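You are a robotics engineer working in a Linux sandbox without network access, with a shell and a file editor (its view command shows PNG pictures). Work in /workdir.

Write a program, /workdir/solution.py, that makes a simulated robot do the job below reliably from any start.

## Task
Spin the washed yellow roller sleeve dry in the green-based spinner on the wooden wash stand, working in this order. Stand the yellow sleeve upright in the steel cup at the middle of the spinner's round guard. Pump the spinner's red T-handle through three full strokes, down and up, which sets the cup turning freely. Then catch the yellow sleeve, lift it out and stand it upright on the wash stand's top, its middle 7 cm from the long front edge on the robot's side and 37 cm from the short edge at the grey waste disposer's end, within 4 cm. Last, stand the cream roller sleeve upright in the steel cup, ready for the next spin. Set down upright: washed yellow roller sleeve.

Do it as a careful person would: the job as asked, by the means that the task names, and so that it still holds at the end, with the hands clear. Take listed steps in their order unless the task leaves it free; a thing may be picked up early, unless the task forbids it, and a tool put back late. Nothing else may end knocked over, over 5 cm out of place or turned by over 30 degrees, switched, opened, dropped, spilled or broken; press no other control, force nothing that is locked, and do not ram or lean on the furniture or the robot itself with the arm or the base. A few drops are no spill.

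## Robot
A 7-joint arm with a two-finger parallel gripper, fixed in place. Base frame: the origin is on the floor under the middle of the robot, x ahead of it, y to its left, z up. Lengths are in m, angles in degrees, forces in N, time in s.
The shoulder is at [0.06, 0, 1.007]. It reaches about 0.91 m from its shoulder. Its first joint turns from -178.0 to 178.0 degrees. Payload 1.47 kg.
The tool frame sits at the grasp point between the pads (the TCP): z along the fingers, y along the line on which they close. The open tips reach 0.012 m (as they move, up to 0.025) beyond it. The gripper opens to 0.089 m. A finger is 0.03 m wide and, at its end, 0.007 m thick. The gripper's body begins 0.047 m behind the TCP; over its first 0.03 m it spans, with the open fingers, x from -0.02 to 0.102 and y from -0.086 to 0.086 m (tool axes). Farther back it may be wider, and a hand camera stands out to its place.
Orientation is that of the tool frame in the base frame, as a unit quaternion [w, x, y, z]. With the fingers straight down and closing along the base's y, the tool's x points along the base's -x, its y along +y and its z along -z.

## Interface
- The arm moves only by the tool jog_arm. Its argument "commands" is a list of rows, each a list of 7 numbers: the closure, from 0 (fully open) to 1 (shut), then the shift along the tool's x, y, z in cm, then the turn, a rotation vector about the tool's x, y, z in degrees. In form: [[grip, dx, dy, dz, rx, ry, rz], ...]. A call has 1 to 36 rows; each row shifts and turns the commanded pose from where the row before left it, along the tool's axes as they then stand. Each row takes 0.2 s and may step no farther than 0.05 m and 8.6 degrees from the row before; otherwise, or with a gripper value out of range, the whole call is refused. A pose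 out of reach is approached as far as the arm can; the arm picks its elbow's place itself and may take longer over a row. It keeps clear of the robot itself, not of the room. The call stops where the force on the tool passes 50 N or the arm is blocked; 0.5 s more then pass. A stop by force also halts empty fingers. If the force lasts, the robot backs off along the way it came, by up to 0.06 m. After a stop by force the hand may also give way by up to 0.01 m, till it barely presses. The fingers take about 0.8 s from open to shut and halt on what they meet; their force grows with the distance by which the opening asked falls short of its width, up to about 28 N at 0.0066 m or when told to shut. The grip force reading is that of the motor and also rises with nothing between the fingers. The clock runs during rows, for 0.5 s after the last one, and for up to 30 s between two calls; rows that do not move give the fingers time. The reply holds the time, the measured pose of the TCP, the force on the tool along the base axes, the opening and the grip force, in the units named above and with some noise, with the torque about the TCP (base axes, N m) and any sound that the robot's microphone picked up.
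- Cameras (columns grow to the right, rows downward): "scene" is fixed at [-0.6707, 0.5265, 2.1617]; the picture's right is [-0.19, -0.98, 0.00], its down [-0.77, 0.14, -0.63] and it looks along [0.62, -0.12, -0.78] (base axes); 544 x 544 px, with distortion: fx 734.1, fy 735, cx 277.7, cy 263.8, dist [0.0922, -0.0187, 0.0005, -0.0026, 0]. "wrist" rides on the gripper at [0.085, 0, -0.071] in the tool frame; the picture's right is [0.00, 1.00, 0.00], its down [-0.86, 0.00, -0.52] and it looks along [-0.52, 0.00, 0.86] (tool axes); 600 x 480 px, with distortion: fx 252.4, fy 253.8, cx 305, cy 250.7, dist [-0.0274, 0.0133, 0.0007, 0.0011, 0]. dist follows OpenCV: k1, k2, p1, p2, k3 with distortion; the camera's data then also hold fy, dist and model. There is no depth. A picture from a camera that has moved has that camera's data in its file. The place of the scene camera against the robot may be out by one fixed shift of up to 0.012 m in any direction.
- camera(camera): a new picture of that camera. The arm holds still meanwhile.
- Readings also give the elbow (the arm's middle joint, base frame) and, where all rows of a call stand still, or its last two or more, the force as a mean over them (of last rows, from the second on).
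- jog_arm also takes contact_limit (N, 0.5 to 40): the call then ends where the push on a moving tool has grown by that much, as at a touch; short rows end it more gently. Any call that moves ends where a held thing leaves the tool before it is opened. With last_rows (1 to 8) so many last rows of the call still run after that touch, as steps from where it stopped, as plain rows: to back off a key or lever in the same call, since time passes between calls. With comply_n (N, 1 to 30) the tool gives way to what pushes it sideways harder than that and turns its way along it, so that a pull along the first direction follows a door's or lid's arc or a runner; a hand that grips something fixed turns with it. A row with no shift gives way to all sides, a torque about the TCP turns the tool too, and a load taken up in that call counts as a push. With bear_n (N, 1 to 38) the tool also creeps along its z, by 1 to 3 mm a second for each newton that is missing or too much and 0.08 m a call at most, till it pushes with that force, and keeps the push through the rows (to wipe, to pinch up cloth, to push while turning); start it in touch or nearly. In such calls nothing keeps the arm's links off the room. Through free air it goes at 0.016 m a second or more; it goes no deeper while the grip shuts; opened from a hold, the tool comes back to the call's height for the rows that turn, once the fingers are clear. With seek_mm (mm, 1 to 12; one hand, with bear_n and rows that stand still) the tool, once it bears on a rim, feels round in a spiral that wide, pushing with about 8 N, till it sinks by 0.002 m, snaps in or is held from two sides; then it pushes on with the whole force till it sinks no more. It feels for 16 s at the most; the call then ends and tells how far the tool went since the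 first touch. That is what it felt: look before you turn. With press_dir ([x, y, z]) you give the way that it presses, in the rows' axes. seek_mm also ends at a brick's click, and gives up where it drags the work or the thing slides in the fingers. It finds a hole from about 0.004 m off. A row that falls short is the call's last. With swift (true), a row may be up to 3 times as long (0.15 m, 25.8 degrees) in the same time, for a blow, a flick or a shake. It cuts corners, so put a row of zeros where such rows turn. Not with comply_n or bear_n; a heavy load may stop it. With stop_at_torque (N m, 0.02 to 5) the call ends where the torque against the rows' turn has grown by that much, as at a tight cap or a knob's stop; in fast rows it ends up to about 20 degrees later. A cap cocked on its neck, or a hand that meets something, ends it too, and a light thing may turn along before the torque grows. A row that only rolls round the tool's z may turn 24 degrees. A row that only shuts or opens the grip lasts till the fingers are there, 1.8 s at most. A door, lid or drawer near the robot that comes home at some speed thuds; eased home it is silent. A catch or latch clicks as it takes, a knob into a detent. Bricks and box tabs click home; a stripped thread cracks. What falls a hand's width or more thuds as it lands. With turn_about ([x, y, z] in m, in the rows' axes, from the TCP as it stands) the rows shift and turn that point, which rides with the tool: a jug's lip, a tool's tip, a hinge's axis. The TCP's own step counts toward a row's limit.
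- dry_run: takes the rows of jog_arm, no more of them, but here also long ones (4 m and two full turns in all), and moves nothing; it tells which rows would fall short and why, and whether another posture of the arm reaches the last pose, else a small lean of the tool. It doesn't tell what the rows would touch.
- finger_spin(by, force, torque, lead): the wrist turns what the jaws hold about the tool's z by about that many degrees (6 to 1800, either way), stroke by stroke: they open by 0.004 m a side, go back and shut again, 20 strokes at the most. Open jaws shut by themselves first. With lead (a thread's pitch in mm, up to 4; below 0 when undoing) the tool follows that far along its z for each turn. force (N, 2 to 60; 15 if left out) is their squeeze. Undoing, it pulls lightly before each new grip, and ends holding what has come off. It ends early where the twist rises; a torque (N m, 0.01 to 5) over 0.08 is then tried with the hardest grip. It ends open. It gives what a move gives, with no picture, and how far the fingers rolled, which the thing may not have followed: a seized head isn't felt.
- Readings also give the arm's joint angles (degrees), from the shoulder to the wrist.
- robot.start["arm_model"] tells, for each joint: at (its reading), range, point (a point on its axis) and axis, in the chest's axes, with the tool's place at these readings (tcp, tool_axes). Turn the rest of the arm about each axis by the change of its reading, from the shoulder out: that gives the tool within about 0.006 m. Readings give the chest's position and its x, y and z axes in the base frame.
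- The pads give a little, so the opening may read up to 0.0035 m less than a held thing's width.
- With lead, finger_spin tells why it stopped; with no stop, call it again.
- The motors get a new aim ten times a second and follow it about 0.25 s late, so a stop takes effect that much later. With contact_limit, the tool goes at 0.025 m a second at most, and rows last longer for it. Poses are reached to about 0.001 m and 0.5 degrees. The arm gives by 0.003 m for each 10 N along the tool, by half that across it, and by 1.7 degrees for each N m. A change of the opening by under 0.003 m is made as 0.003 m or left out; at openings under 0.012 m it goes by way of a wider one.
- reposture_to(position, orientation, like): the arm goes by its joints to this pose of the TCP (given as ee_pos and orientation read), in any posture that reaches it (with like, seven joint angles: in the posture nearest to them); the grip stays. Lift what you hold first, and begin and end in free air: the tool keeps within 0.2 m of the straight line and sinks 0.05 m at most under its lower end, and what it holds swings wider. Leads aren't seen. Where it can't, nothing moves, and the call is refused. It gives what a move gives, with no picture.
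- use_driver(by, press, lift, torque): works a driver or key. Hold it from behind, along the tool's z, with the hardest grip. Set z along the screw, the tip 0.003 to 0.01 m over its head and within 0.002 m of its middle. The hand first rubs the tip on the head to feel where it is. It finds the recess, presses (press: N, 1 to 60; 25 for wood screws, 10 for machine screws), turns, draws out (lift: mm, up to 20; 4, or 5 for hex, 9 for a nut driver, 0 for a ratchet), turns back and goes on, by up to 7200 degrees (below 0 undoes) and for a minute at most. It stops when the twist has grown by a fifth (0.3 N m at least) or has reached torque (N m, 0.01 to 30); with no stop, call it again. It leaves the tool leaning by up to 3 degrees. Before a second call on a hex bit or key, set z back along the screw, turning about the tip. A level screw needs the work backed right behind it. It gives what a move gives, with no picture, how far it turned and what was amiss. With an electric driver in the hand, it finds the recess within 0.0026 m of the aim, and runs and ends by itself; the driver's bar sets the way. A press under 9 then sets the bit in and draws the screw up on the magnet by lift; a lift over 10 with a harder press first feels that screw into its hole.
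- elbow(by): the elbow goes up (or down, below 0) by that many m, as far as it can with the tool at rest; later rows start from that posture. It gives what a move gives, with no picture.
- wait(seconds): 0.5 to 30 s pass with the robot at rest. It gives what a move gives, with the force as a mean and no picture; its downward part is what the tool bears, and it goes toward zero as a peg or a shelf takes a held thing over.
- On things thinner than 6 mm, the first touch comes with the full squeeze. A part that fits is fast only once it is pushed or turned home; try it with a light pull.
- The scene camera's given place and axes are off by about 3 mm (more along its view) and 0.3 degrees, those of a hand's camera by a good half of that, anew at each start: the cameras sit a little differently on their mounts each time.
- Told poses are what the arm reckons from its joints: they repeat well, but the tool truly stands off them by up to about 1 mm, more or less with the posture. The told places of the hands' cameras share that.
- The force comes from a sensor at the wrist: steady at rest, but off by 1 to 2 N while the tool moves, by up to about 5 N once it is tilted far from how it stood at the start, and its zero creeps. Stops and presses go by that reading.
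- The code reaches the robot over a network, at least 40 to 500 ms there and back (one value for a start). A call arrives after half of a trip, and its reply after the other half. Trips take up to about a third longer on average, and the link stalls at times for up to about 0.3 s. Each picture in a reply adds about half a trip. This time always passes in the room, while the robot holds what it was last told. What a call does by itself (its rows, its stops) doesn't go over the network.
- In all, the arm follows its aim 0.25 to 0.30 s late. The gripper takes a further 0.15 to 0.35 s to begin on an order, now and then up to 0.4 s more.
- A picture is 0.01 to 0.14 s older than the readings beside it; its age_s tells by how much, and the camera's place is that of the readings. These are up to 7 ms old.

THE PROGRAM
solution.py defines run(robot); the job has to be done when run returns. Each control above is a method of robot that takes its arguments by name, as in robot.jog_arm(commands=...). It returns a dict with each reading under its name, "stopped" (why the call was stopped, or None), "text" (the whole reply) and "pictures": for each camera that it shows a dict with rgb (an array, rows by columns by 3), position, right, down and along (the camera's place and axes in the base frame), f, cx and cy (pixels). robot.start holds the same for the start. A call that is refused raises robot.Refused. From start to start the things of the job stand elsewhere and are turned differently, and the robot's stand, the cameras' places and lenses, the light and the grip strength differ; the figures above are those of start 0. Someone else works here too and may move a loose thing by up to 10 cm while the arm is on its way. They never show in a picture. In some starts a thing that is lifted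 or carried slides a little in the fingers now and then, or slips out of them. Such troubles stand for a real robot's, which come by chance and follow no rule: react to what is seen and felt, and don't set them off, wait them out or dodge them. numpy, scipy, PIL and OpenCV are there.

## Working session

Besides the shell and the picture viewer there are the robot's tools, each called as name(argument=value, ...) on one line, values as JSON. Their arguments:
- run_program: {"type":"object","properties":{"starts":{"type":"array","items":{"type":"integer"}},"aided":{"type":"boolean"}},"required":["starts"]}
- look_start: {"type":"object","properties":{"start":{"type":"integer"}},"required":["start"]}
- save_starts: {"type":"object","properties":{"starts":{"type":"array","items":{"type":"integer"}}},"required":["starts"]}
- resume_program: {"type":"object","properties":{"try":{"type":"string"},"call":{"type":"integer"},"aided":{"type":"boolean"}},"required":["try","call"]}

Start 0 reads:
clock: 0.0
ee_pos: [0.2696, 0.1722, 1.3725]
orientation: [-0.001, -0.001, 1.0, -0.001]
force: [0.0, 0.0, 0.0]
wrist_torque: [0.0, 0.0, 0.0]
finger_gap: 0.0888
finger_force: 0.0
joint angles: [44.3, -0.8, -4.8, 38.4, -0.1, 142.5, -140.6]
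elbow: [0.097, 0.031, 1.301]
chest position: [0.0, -0.0, 1.007]
chest axes: [[1.0, 0.0004, 0.0], [-0.0004, 1.0, 0.0], [0.0, 0.0, 1.0]]
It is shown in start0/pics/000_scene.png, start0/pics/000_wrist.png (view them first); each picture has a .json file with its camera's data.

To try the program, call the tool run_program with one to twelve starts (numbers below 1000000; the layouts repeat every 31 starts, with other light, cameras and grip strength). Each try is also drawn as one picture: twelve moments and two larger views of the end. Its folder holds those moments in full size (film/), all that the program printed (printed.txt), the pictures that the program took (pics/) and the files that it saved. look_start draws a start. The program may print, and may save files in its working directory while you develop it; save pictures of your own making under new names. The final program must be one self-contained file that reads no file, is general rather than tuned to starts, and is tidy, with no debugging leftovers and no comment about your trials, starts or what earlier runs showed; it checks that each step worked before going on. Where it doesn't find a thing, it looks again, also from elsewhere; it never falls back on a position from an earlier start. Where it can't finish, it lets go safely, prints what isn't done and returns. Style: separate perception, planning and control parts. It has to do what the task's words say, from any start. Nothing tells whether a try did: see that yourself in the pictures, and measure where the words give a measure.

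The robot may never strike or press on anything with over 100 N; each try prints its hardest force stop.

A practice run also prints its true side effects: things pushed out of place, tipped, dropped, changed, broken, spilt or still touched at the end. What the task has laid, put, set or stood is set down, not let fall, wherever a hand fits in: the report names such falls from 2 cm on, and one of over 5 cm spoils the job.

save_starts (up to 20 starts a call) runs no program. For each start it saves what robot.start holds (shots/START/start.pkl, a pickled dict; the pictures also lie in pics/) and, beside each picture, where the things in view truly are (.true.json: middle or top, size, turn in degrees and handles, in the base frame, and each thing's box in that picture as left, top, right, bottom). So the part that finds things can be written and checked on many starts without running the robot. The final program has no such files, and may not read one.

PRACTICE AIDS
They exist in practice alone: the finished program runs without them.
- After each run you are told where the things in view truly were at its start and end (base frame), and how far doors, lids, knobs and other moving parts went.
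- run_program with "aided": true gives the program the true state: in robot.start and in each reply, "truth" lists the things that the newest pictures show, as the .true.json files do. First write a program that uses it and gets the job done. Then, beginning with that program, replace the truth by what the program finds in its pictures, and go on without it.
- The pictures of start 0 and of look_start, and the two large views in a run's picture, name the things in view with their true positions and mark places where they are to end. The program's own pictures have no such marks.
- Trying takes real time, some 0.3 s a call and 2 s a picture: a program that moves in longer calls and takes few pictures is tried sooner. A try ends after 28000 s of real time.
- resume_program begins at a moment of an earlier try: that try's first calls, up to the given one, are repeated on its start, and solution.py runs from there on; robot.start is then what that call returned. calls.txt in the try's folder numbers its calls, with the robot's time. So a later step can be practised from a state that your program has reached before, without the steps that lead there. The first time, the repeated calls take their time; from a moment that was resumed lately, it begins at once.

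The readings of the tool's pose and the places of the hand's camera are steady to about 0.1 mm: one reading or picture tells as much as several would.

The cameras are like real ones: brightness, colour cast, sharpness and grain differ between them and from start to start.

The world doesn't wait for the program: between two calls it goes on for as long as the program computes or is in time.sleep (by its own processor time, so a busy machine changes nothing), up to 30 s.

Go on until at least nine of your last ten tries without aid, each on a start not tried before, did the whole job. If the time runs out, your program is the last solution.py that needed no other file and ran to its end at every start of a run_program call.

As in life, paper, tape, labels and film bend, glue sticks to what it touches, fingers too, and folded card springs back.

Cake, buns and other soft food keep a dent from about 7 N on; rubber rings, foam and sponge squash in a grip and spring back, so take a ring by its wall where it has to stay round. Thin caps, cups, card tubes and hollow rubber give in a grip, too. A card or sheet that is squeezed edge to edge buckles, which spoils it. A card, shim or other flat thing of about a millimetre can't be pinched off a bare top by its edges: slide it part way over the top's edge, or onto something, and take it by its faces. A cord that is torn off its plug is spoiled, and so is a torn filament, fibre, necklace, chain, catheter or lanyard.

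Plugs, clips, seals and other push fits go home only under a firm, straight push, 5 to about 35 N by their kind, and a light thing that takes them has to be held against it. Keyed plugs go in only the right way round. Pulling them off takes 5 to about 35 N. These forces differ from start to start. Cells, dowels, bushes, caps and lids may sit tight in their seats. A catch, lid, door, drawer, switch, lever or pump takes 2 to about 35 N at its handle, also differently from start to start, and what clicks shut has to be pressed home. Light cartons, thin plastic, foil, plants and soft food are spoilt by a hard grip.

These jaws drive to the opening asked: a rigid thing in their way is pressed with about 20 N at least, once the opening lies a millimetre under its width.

```bash
cd /workdir; ls -laR . | head -50; cat start0/pics/*.json; nproc; free -g; python3 -c "import sys, cv2, numpy, scipy; print(sys.version, cv2.__version__, numpy.__version__, scipy.__version__)"
```

```text
.:
total 16
drwxr-xr-x  4 agent agent 4096 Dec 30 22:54 .
drwxr-xr-x 22 root  root  4096 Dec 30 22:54 ..
drwxr-xr-x  2 agent agent 4096 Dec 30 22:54 pics
drwxr-xr-x  3 agent agent 4096 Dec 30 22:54 start0

./pics:
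total 8
drwxr-xr-x 2 agent agent 4096 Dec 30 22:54 .
drwxr-xr-x 4 agent agent 4096 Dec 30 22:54 ..

./start0:
total 12
drwxr-xr-x 3 agent agent 4096 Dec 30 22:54 .
drwxr-xr-x 4 agent agent 4096 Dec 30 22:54 ..
drwxr-xr-x 2 agent agent 4096 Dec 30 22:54 pics

./start0/pics:
total 752
drwxr-xr-x 2 agent agent   4096 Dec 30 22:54 .
drwxr-xr-x 3 agent agent   4096 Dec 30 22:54 ..
-rw-r--r-- 1 agent agent    279 Jan  1  1970 000_scene.json
-rw-r--r-- 1 agent agent 375246 Jan  1  1970 000_scene.png
-rw-r--r-- 1 agent agent    274 Jan  1  1970 000_wrist.json
-rw-r--r-- 1 agent agent 373273 Jan  1  1970 000_wrist.png
{"position": [-0.6707, 0.5265, 2.1617], "right": [-0.1855, -0.9826, 0.0], "down": [-0.7661, 0.1447, -0.6262], "along": [0.6154, -0.1162, -0.7796], "f": 734.1, "cx": 277.7, "cy": 263.8, "fy": 735.0, "dist": [0.0922, -0.0187, 0.0005, -0.0026, 0], "model": "radial", "age_s": 0.025}{"position": [0.1857, 0.1728, 1.4428], "right": [0.0011, 1.0, 0.0001], "down": [0.8567, -0.0011, 0.5158], "along": [0.5158, -0.0005, -0.8567], "f": 252.4, "cx": 305.0, "cy": 250.7, "fy": 253.8, "dist": [-0.0274, 0.0133, 0.0007, 0.0011, 0], "model": "radial", "age_s": 0.043}2
               total        used        free      shared  buff/cache   available
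Mem:               3           0           3           0           0           3
Swap:              0           0           0
3.13.15 (main, Aug  5 2026, 12:25:43) [GCC 15.3.0] 4.12.0 2.3.5 1.16.1
```

View /workdir/start0/pics/000_scene.png

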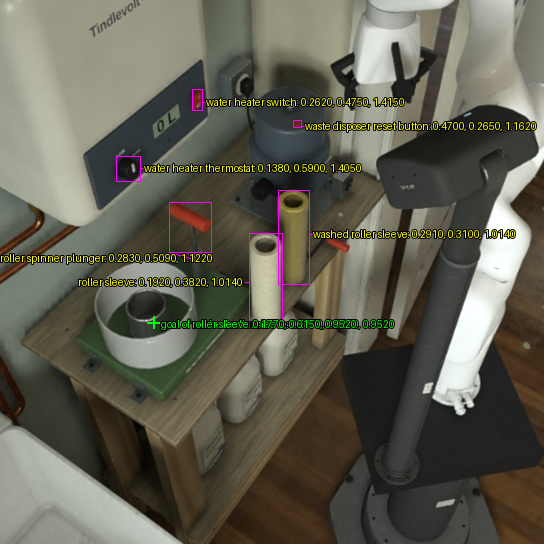

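View /workdir/start0/pics/000_wrist.png

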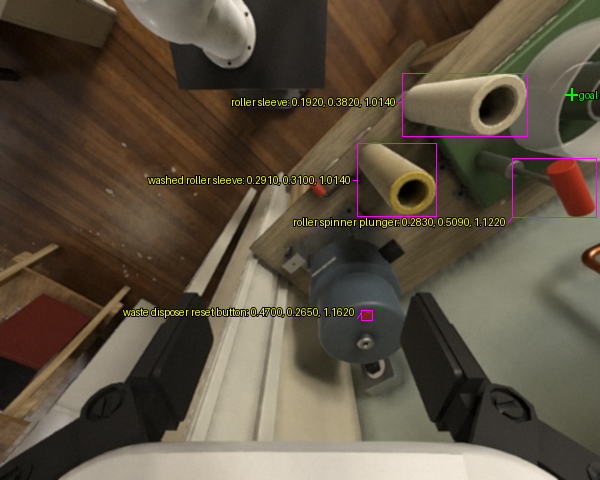

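save_starts(starts=[0,1,2,3,4,5,6,7,8,9,10,11,12,13,14,15,16,17,18,19])

```text
shots/0: start.pkl, pics/000_scene.true.json, pics/000_wrist.true.json
shots/1: start.pkl, pics/000_scene.true.json, pics/000_wrist.true.json
shots/2: start.pkl, pics/000_scene.true.json, pics/000_wrist.true.json
shots/3: start.pkl, pics/000_scene.true.json, pics/000_wrist.true.json
shots/4: start.pkl, pics/000_scene.true.json, pics/000_wrist.true.json
shots/5: start.pkl, pics/000_scene.true.json, pics/000_wrist.true.json
shots/6: start.pkl, pics/000_scene.true.json, pics/000_wrist.true.json
shots/7: start.pkl, pics/000_scene.true.json, pics/000_wrist.true.json
shots/8: start.pkl, pics/000_scene.true.json, pics/000_wrist.true.json
shots/9: start.pkl, pics/000_scene.true.json, pics/000_wrist.true.json
shots/10: start.pkl, pics/000_scene.true.json, pics/000_wrist.true.json
shots/11: start.pkl, pics/000_scene.true.json, pics/000_wrist.true.json
shots/12: start.pkl, pics/000_scene.true.json, pics/000_wrist.true.json
shots/13: start.pkl, pics/000_scene.true.json, pics/000_wrist.true.json
shots/14: start.pkl, pics/000_scene.true.json, pics/000_wrist.true.json
shots/15: start.pkl, pics/000_scene.true.json, pics/000_wrist.true.json
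shots/16: start.pkl, pics/000_scene.true.json, pics/000_wrist.true.json
shots/17: start.pkl, pics/000_scene.true.json, pics/000_wrist.true.json
shots/18: start.pkl, pics/000_scene.true.json, pics/000_wrist.true.json
shots/19: start.pkl, pics/000_scene.true.json, pics/000_wrist.true.json
```

look_start(start=1)

```text
clock: 0.0
ee_pos: [0.2271, 0.2255, 1.3732]
orientation: [0.001, 0.001, 1.0, 0.002]
force: [0.0, 0.0, 0.0]
wrist_torque: [0.0, 0.0, 0.0]
finger_gap: 0.0887
finger_force: 0.0
joint angles: [54.2, 2.3, -0.8, 33.9, 0.0, 143.6, -126.5]
elbow: [0.0981, 0.052, 1.298]
chest position: [-0.0, -0.0, 1.0069]
chest axes: [[1.0, 0.0004, 0.0], [-0.0004, 1.0, 0.0], [0.0, 0.0, 1.0]]
pictures: runs/002_start1/pics/000_scene.png, runs/002_start1/pics/000_wrist.png
```

save_starts(starts=[20,21,22,23,24,25,26,27,28,29,30,31,32,33,34,35,36,37,38,39])

```text
shots/20: start.pkl, pics/000_scene.true.json, pics/000_wrist.true.json
shots/21: start.pkl, pics/000_scene.true.json, pics/000_wrist.true.json
shots/22: start.pkl, pics/000_scene.true.json, pics/000_wrist.true.json
shots/23: start.pkl, pics/000_scene.true.json, pics/000_wrist.true.json
shots/24: start.pkl, pics/000_scene.true.json, pics/000_wrist.true.json
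shots/25: start.pkl, pics/000_scene.true.json, pics/000_wrist.true.json
shots/26: start.pkl, pics/000_scene.true.json, pics/000_wrist.true.json
shots/27: start.pkl, pics/000_scene.true.json, pics/000_wrist.true.json
shots/28: start.pkl, pics/000_scene.true.json, pics/000_wrist.true.json
shots/29: start.pkl, pics/000_scene.true.json, pics/000_wrist.true.json
shots/30: start.pkl, pics/000_scene.true.json, pics/000_wrist.true.json
shots/31: start.pkl, pics/000_scene.true.json, pics/000_wrist.true.json
shots/32: start.pkl, pics/000_scene.true.json, pics/000_wrist.true.json
shots/33: start.pkl, pics/000_scene.true.json, pics/000_wrist.true.json
shots/34: start.pkl, pics/000_scene.true.json, pics/000_wrist.true.json
shots/35: start.pkl, pics/000_scene.true.json, pics/000_wrist.true.json
shots/36: start.pkl, pics/000_scene.true.json, pics/000_wrist.true.json
shots/37: start.pkl, pics/000_scene.true.json, pics/000_wrist.true.json
shots/38: start.pkl, pics/000_scene.true.json, pics/000_wrist.true.json
shots/39: start.pkl, pics/000_scene.true.json, pics/000_wrist.true.json
```

```bash
cd /workdir; ls -R shots/0; cat shots/0/pics/000_scene.true.json; echo; cat shots/0/pics/000_wrist.true.json; python3 -c "
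import pickle
d=pickle.load(open('shots/0/start.pkl','rb'))
for k,v in d.items():
    if k!='pictures': print(k,':',v)
for k,v in d['pictures'].items():
    print(k,{a:(b if a!='rgb' else b.shape) for a,b in v.items()})
"
```

```text
shots/0:
pics
start.pkl

shots/0/pics:
000_scene.json
000_scene.png
000_scene.true.json
000_wrist.json
000_wrist.png
000_wrist.true.json
{"time_s": 0.0, "things": [{"name": "washed roller sleeve", "centre": [0.291, 0.31, 1.014], "size": [0.06, 0.052, 0.228], "yaw": -45.0, "tilt": 0, "foot_top_z": [0.9, 1.128], "box": [278, 190, 309, 284]}, {"name": "roller spinner cup", "top": [0.177, 0.615, 0.952], "size": [0.064, 0.064], "yaw": -45.0}, {"name": "roller spinner plunger", "centre": [0.283, 0.509, 1.122], "handles": [[0.283, 0.509, 1.143]], "moves": "slides", "axis": [0.0, 0.0, -1.0], "now": -0.0, "shut_open": [0.0, 0.08], "box": [169, 202, 211, 252]}, {"name": "wash stand top", "top": [0.368, 0.453, 0.9], "size": [0.76, 0.36], "yaw": -45.0}, {"name": "roller sleeve", "centre": [0.192, 0.382, 1.014], "size": [0.06, 0.052, 0.228], "yaw": 140.0, "tilt": 0, "foot_top_z": [0.9, 1.128], "box": [249, 233, 282, 327]}, {"name": "waste disposer reset button", "centre": [0.47, 0.265, 1.162], "handles": [[0.47, 0.265, 1.165]], "moves": "slides", "axis": [0.0, 0.0, -1.0], "now": -0.0, "shut_open": [0.0, 0.003], "box": [293, 120, 301, 127]}, {"name": "water heater switch", "centre": [0.262, 0.475, 1.415], "handles": [[0.261, 0.473, 1.404]], "moves": "turns", "axis": [-0.71, 0.71, 0.0], "pivot": [0.262, 0.475, 1.415], "now": -7.0, "shut_open": [-7.0, 7.0], "box": [192, 89, 202, 110]}, {"name": "water heater thermostat", "centre": [0.138, 0.59, 1.405], "handles": [[0.135, 0.588, 1.405]], "moves": "turns", "axis": [0.71, 0.71, 0.0], "pivot": [0.145, 0.598,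 1.405], "now": 0.0, "shut_open": [0.0, 160.0], "box": [116, 156, 140, 181]}]}
{"time_s": 0.0, "things": [{"name": "washed roller sleeve", "centre": [0.291, 0.31, 1.014], "size": [0.06, 0.052, 0.228], "yaw": -45.0, "tilt": 0, "foot_top_z": [0.9, 1.128], "box": [357, 143, 436, 216]}, {"name": "roller spinner cup", "top": [0.177, 0.615, 0.952], "size": [0.064, 0.064], "yaw": -45.0}, {"name": "roller spinner plunger", "centre": [0.283, 0.509, 1.122], "handles": [[0.283, 0.509, 1.143]], "moves": "slides", "axis": [0.0, 0.0, -1.0], "now": -0.0, "shut_open": [0.0, 0.08], "box": [512, 158, 596, 217]}, {"name": "wash stand top", "top": [0.368, 0.453, 0.9], "size": [0.76, 0.36], "yaw": -45.0}, {"name": "roller sleeve", "centre": [0.192, 0.382, 1.014], "size": [0.06, 0.052, 0.228], "yaw": 140.0, "tilt": 0, "foot_top_z": [0.9, 1.128], "box": [402, 73, 527, 136]}, {"name": "waste disposer reset button", "centre": [0.47, 0.265, 1.162], "handles": [[0.47, 0.265, 1.165]], "moves": "slides", "axis": [0.0, 0.0, -1.0], "now": -0.0, "shut_open": [0.0, 0.003], "box": [361, 310, 372, 320]}, {"name": "water heater switch", "centre": [0.262, 0.475, 1.415], "handles": [[0.261, 0.473, 1.404]], "moves": "turns", "axis": [-0.71, 0.71, 0.0], "pivot": [0.262, 0.475, 1.415], "now": -7.0, "shut_open": [-7.0, 7.0]}, {"name": "water heater thermostat", "centre": [0.138, 0.59, 1.405], "handles": [[0.135, 0.588, 1.405]], "moves": "turns", "axis": [0.71, 0.71, 0.0], "pivot": [0.145, 0.598, 1.405], "now": 0.0, "shut_open": [0.0, 160.0]}]}stopped : None
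text : clock: 0.0
ee_pos: [0.2696, 0.1722, 1.3725]
orientation: [-0.001, -0.001, 1.0, -0.001]
force: [0.0, 0.0, 0.0]
wrist_torque: [0.0, 0.0, 0.0]
finger_gap: 0.0888
finger_force: 0.0
joint angles: [44.3, -0.8, -4.8, 38.4, -0.1, 142.5, -140.6]
elbow: [0.097, 0.031, 1.301]
chest position: [0.0, -0.0, 1.007]
chest axes: [[1.0, 0.0004, 0.0], [-0.0004, 1.0, 0.0], [0.0, 0.0, 1.0]]
clock : 0.0
ee_pos : [0.2696, 0.1722, 1.3725]
orientation : [-0.001, -0.001, 1.0, -0.001]
force : [0.0, 0.0, 0.0]
wrist_torque : [0.0, 0.0, 0.0]
finger_gap : 0.0888
finger_force : 0.0
joint angles : [44.3, -0.8, -4.8, 38.4, -0.1, 142.5, -140.6]
elbow : [0.097, 0.031, 1.301]
chest position : [0.0, -0.0, 1.007]
chest axes : [[1.0, 0.0004, 0.0], [-0.0004, 1.0, 0.0], [0.0, 0.0, 1.0]]
arm_model : {'at': [44.35, -0.82, -4.77, 38.38, -0.13, 142.51, -140.57], 'range': [[-175.0, 175.0], [-116.0, 118.0], [-175.0, 175.0], [-3.0, 181.0], [-175.0, 175.0], [-95.0, 178.0], [-175.0, 175.0]], 'point': [[0.06, 0.0, 0.0], [0.06, 0.0, 0.0], [0.057, -0.0029, 0.293], [0.0975, 0.0305, 0.2937], [0.2113, 0.1241, 0.6124], [0.2113, 0.1241, 0.6124], [0.2699, 0.1723, 0.5153]], 'axis': [[0.0, 0.0, 1.0], [-0.699, 0.7151, 0.0], [-0.0102, -0.01, 0.9999], [-0.6371, 0.7708, 0.0012], [0.4706, 0.3877, 0.7926], [-0.6357, 0.772, -0.0002], [-0.001, -0.0011, -1.0]], 'slides': [False, False, False, False, False, False, False], 'tcp': [0.2698, 0.1722, 0.3655], 'tool_axes': [[-1.0, -0.0007, 0.001], [-0.0007, 1.0, -0.0011], [-0.001, -0.0011, -1.0]]}
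scene {'position': array([-0.6707,  0.5265,  2.1617]), 'right': array([-0.1855, -0.9826,  0.    ]), 'down': array([-0.7661,  0.1447, -0.6262]), 'along': array([ 0.6154, -0.1162, -0.7796]), 'f': 734.1, 'cx': 277.7, 'cy': 263.8, 'fy': 735.0, 'dist': array([ 0.0922, -0.0187,  0.0005, -0.0026,  0.    ]), 'model': 'radial', 'age_s': 0.025, 'rgb': (544, 544, 3)}
wrist {'position': array([0.1857, 0.1728, 1.4428]), 'right': array([1.1e-03, 1.0e+00, 1.0e-04]), 'down': array([ 0.8567, -0.0011,  0.5158]), 'along': array([ 5.158e-01, -5.000e-04, -8.567e-01]), 'f': 252.4, 'cx': 305.0, 'cy': 250.7, 'fy': 253.8, 'dist': array([-0.0274,  0.0133,  0.0007,  0.0011,  0.    ]), 'model': 'radial', 'age_s': 0.043, 'rgb': (480, 600, 3)}
```

```bash
cd /workdir; mkdir -p dev; cat > dev/tab.py <<'E'
import json,pickle,numpy as np
for s in range(40):
    d=pickle.load(open(f'shots/{s}/start.pkl','rb'))
    th={}
    for c in ('scene','wrist'):
        for t in json.load(open(f'shots/{s}/pics/000_{c}.true.json'))['things']:
            th[t['name']]=t
    top=th['wash stand top']; yaw=np.radians(top['yaw']); c=np.array(top['top'])
    R=np.array([[np.cos(yaw),-np.sin(yaw),0],[np.sin(yaw),np.cos(yaw),0],[0,0,1]])
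    def L(p): return np.round(R.T@(np.array(p)-c),3)
    def g(n,k):
        return L(th[n][k]) if n in th else None
    print(s,'top',top['top'],top['size'],top['yaw'],'robot',L([0.06,0,d['chest position'][2]]),'ee',d['ee_pos'])
    print('    Y',g('washed roller sleeve','centre'),th.get('washed roller sleeve',{}).get('size'),'C',g('roller sleeve','centre'),'cup',g('roller spinner cup','top'),th.get('roller spinner cup',{}).get('yaw'),'pl',g('roller spinner plunger','centre'),'disp',g('waste disposer reset button','centre'),'sw',g('water heater switch','centre'),'th',g('water heater thermostat','centre'), [n for n in th if n not in ('washed roller sleeve','roller sleeve','roller spinner cup','roller spinner plunger','waste disposer reset button','water heater switch','water heater thermostat','wash stand top')])
E
python3 dev/tab.py
```

```text
0 top [0.368, 0.453, 0.9] [0.76, 0.36] -45.0 robot [ 0.103 -0.538  0.107] ee [0.2696, 0.1722, 1.3725]
    Y [ 0.047 -0.156  0.114] [0.06, 0.052, 0.228] C [-0.074 -0.175  0.114] cup [-0.25  -0.021  0.052] -45.0 pl [-0.1   -0.021  0.222] disp [ 0.205 -0.061  0.262] sw [-0.091 -0.059  0.515] th [-0.26  -0.066  0.505] []
1 top [0.509, 0.453, 0.9] [0.76, 0.36] -45.0 robot [ 0.003 -0.638  0.107] ee [0.2271, 0.2255, 1.3732]
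    Y [-0.022 -0.166  0.114] [0.06, 0.052, 0.228] C [-0.143 -0.177  0.114] cup [-0.25  -0.021  0.052] -45.0 pl [-0.1   -0.021  0.222] disp [ 0.206 -0.06   0.262] sw [-0.09  -0.059  0.515] th [-0.26  -0.066  0.505] []
2 top [0.58, 0.17, 0.9] [0.76, 0.36] -45.0 robot [-0.247 -0.488  0.107] ee [0.3198, 0.0143, 1.3729]
    Y [ 0.021 -0.17   0.114] [0.06, 0.052, 0.228] C [-0.276 -0.174  0.114] cup [-0.25  -0.021  0.052] -45.0 pl [-0.1   -0.021  0.222] disp [ 0.205 -0.061  0.262] sw [-0.09  -0.059  0.515] th [-0.26  -0.066  0.505] []
3 top [0.368, 0.523, 0.9] [0.76, 0.36] -45.0 robot [ 0.152 -0.588  0.107] ee [0.3228, 0.0465, 1.2292]
    Y [-0.008 -0.147  0.114] [0.06, 0.052, 0.228] C [-0.255 -0.161  0.114] cup [-0.25  -0.02   0.052] -45.0 pl [-0.1   -0.02   0.222] disp [ 0.204 -0.06   0.262] sw None th None ['waste disposer switch', 'hex crank wrench', 'waste disposer shaft']
4 top [0.73, -0.19, 0.9] [0.76, 0.36] -90.0 robot [-0.19  -0.67   0.107] ee [0.2995, -0.113, 1.3729]
    Y [ 0.028 -0.178  0.114] [0.06, 0.052, 0.228] C [-0.171 -0.161  0.114] cup None None pl [-0.1   -0.02   0.222] disp None sw [-0.09  -0.059  0.515] th [-0.26  -0.065  0.505] []
5 top [0.438, 0.382, 0.9] [0.76, 0.36] -45.0 robot [ 0.003 -0.537  0.107] ee [0.3143, 0.0625, 1.3729]
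    Y [-0.021 -0.139  0.114] [0.06, 0.052, 0.228] C [-0.314 -0.173  0.114] cup [-0.25  -0.02   0.052] -45.0 pl [-0.1   -0.02   0.222] disp [ 0.205 -0.059  0.262] sw [-0.09  -0.059  0.515] th None []
6 top [0.509, 0.382, 0.9] [0.76, 0.36] -45.0 robot [-0.047 -0.588  0.107] ee [0.1773, 0.2663, 1.3723]
    Y [-0.045 -0.173  0.114] [0.06, 0.052, 0.228] C [-0.189 -0.18   0.114] cup [-0.25  -0.021  0.052] -45.0 pl [-0.1   -0.021  0.222] disp None sw [-0.09  -0.059  0.515] th [-0.26  -0.065  0.505] []
7 top [0.29, 0.53, 0.9] [0.76, 0.36] 0.0 robot [-0.23  -0.53   0.107] ee [0.3231, 0.0442, 1.2294]
    Y [-0.001 -0.131  0.114] [0.06, 0.052, 0.228] C [-0.159 -0.157  0.114] cup [-0.25  -0.02   0.052] 0.0 pl [-0.1   -0.02   0.222] disp None sw None th None []
8 top [0.453, -0.368, 0.9] [0.76, 0.36] -135.0 robot [ 0.018 -0.538  0.107] ee [0.214, -0.2387, 1.3725]
    Y [-0.025 -0.134  0.114] [0.06, 0.052, 0.228] C [-0.232 -0.164  0.114] cup None None pl [-0.1   -0.021  0.222] disp [ 0.205 -0.061  0.262] sw [-0.09  -0.059  0.515] th [-0.26  -0.066  0.505] []
9 top [0.544, 0.417, 0.9] [0.76, 0.36] -45.0 robot [-0.047 -0.637  0.107] ee [0.3064, 0.0941, 1.3726]
    Y [-0.031 -0.154  0.114] [0.06, 0.052, 0.228] C [-0.251 -0.166  0.114] cup [-0.25  -0.02   0.052] -45.0 pl [-0.1   -0.02   0.222] disp [ 0.205 -0.059  0.262] sw [-0.091 -0.058  0.515] th None []
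10 top [0.53, 0.01, 0.9] [0.76, 0.36] -90.0 robot [ 0.01  -0.47   0.107] ee [0.2721, 0.1689, 1.3729]
    Y [-0.208 -0.169  0.114] [0.06, 0.052, 0.228] C [-0.375 -0.155  0.114] cup None None pl [-0.1   -0.02   0.222] disp None sw None th [-0.26  -0.065  0.505] ['water heater inlet valve']
11 top [0.651, 0.382, 0.9] [0.76, 0.36] -45.0 robot [-0.148 -0.688  0.107] ee [0.3239, 0.0392, 1.2298]
    Y [ 0.006 -0.134  0.114] [0.06, 0.052, 0.228] C [-0.188 -0.157  0.114] cup None None pl [-0.1   -0.021  0.222] disp None sw None th None []
12 top [0.382, -0.368, 0.9] [0.76, 0.36] -135.0 robot [-0.033 -0.488  0.107] ee [0.3267, -0.0154, 1.2294]
    Y [-0.005 -0.166  0.114] [0.06, 0.052, 0.228] C [-0.127 -0.158  0.114] cup [-0.25  -0.021  0.052] -135.0 pl [-0.1   -0.021  0.222] disp None sw [-0.09  -0.059  0.515] th [-0.26  -0.065  0.505] ['roller spinner spindle']
13 top [0.382, -0.438, 0.9] [0.76, 0.36] -135.0 robot [-0.082 -0.537  0.107] ee [0.3198, 0.0138, 1.3729]
    Y [-0.124 -0.158  0.114] [0.06, 0.052, 0.228] C [-0.309 -0.165  0.114] cup None None pl [-0.099 -0.02   0.222] disp None sw [-0.09  -0.059  0.515] th [-0.26  -0.065  0.505] []
14 top [0.382, -0.58, 0.9] [0.76, 0.36] -135.0 robot [-0.182 -0.638  0.107] ee [0.4288, 0.0601, 1.2295]
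    Y [-0.008 -0.166  0.114] [0.06, 0.052, 0.228] C [-0.224 -0.165  0.114] cup [-0.25  -0.021  0.052] -135.0 pl [-0.1   -0.021  0.222] disp None sw None th None []
15 top [0.68, -0.04, 0.9] [0.76, 0.36] -90.0 robot [-0.04  -0.62   0.107] ee [0.3092, -0.0828, 1.373]
    Y [-0.066 -0.159  0.114] [0.06, 0.052, 0.228] C [-0.264 -0.174  0.114] cup None None pl [-0.1   -0.02   0.222] disp [ 0.205 -0.06   0.262] sw [-0.09  -0.058  0.515] th [-0.26  -0.065  0.505] []
16 top [0.58, 0.24, 0.9] [0.76, 0.36] -45.0 robot [-0.198 -0.537  0.107] ee [0.3204, 0.0123, 1.3732]
    Y [-0.18  -0.169  0.114] [0.06, 0.052, 0.228] C [-0.366 -0.155  0.114] cup None None pl [-0.1   -0.02   0.222] disp [ 0.204 -0.06   0.262] sw [-0.091 -0.058  0.515] th [-0.26  -0.065  0.505] []
17 top [0.53, 0.11, 0.9] [0.76, 0.36] -90.0 robot [ 0.11  -0.47   0.107] ee [0.327, -0.0115, 1.2293]
    Y [-0.061 -0.159  0.114] [0.06, 0.052, 0.228] C [-0.173 -0.157  0.114] cup None None pl [-0.1   -0.02   0.222] disp [ 0.205 -0.06   0.262] sw [-0.09  -0.059  0.515] th [-0.26  -0.065  0.505] ['hex crank wrench', 'waste disposer shaft', 'waste disposer switch', 'waste disposer cord']
18 top [0.382, -0.58, 0.9] [0.76, 0.36] -135.0 robot [-0.182 -0.638  0.107] ee [0.317, -0.0493, 1.3735]
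    Y [-0.054 -0.159  0.114] [0.06, 0.052, 0.228] C [-0.284 -0.163  0.114] cup None None pl [-0.1   -0.02   0.222] disp None sw [-0.09  -0.059  0.515] th [-0.26  -0.065  0.505] []
19 top [0.68, -0.14, 0.9] [0.76, 0.36] -90.0 robot [-0.14  -0.62   0.107] ee [0.2479, -0.2038, 1.3729]
    Y [-0.181 -0.17   0.114] [0.06, 0.052, 0.228] C [-0.355 -0.16   0.114] cup None None pl [-0.1   -0.02   0.222] disp None sw [-0.09  -0.059  0.515] th None []
20 top [0.68, -0.14, 0.9] [0.76, 0.36] -90.0 robot [-0.14  -0.62   0.107] ee [0.3098, -0.0816, 1.3728]
    Y [-0.017 -0.151  0.114] [0.06, 0.052, 0.228] C [-0.273 -0.16   0.114] cup [-0.25  -0.02   0.052] -90.0 pl [-0.1   -0.02   0.222] disp None sw [-0.09  -0.059  0.515] th [-0.26  -0.065  0.505] []
21 top [0.34, 0.58, 0.9] [0.76, 0.36] 0.0 robot [-0.28  -0.58   0.107] ee [0.3243, 0.0363, 1.2294]
    Y [ 0.024 -0.167  0.114] [0.06, 0.052, 0.228] C [-0.267 -0.171  0.114] cup None None pl [-0.1   -0.02   0.222] disp None sw None th None []
22 top [0.368, 0.453, 0.9] [0.76, 0.36] -45.0 robot [ 0.103 -0.538  0.107] ee [0.326, 0.0217, 1.2295]
    Y [-0.013 -0.129  0.114] [0.06, 0.052, 0.228] C [-0.112 -0.164  0.114] cup [-0.25  -0.021  0.052] -45.0 pl [-0.1   -0.021  0.222] disp [ 0.205 -0.061  0.262] sw None th None ['waste disposer switch', 'hex crank wrench', 'waste disposer shaft']
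23 top [0.65, 0.311, 0.9] [0.76, 0.36] -45.0 robot [-0.197 -0.637  0.107] ee [0.3203, 0.0025, 1.3732]
    Y [ 0.042 -0.168  0.114] [0.06, 0.052, 0.228] C [-0.142 -0.156  0.114] cup [-0.25  -0.02   0.052] -45.0 pl [-0.1   -0.019  0.222] disp None sw [-0.091 -0.058  0.515] th None []
24 top [0.34, 0.58, 0.9] [0.76, 0.36] 0.0 robot [-0.28  -0.58   0.107] ee [0.325, 0.032, 1.2291]
    Y [-0.036 -0.175  0.114] [0.06, 0.052, 0.228] C [-0.154 -0.162  0.114] cup None None pl [-0.1   -0.02   0.222] disp None sw None th None []Traceback (most recent call last):
  File "/workdir/dev/tab.py", line 8, in <module>
    top=th['wash stand top']; yaw=np.radians(top['yaw']); c=np.array(top['top'])
        ~~^^^^^^^^^^^^^^^^^^
KeyError: 'wash stand top'
```

```bash
cd /workdir; cat > dev/mont.py <<'E'
import sys,pickle,numpy as np,cv2
def mont(ims,cols,scale=1.0):
    ims=[cv2.resize(i,None,fx=scale,fy=scale,interpolation=cv2.INTER_AREA if scale<1 else cv2.INTER_CUBIC) for i in ims]
    h=max(i.shape[0] for i in ims); w=max(i.shape[1] for i in ims)
    rows=(len(ims)+cols-1)//cols
    o=np.zeros((rows*h,cols*w,3),np.uint8)
    for k,i in enumerate(ims):
        o[k//cols*h:k//cols*h+i.shape[0],k%cols*w:k%cols*w+i.shape[1]]=i
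    return o
if __name__=='__main__':
    for cam in ('scene','wrist'):
        for b in range(0,36,12):
            ims=[]
            for s in range(b,b+12):
                im=pickle.load(open(f'shots/{s}/start.pkl','rb'))['pictures'][cam]['rgb'][:,:,::-1].copy()
                cv2.putText(im,str(s),(5,25),0,0.9,(0,255,255),2)
                ims.append(im)
            cv2.imwrite(f'dev/m_{cam}_{b}.png',mont(ims,4,0.85))
E
python3 dev/mont.py
```

```text
(no output)
```

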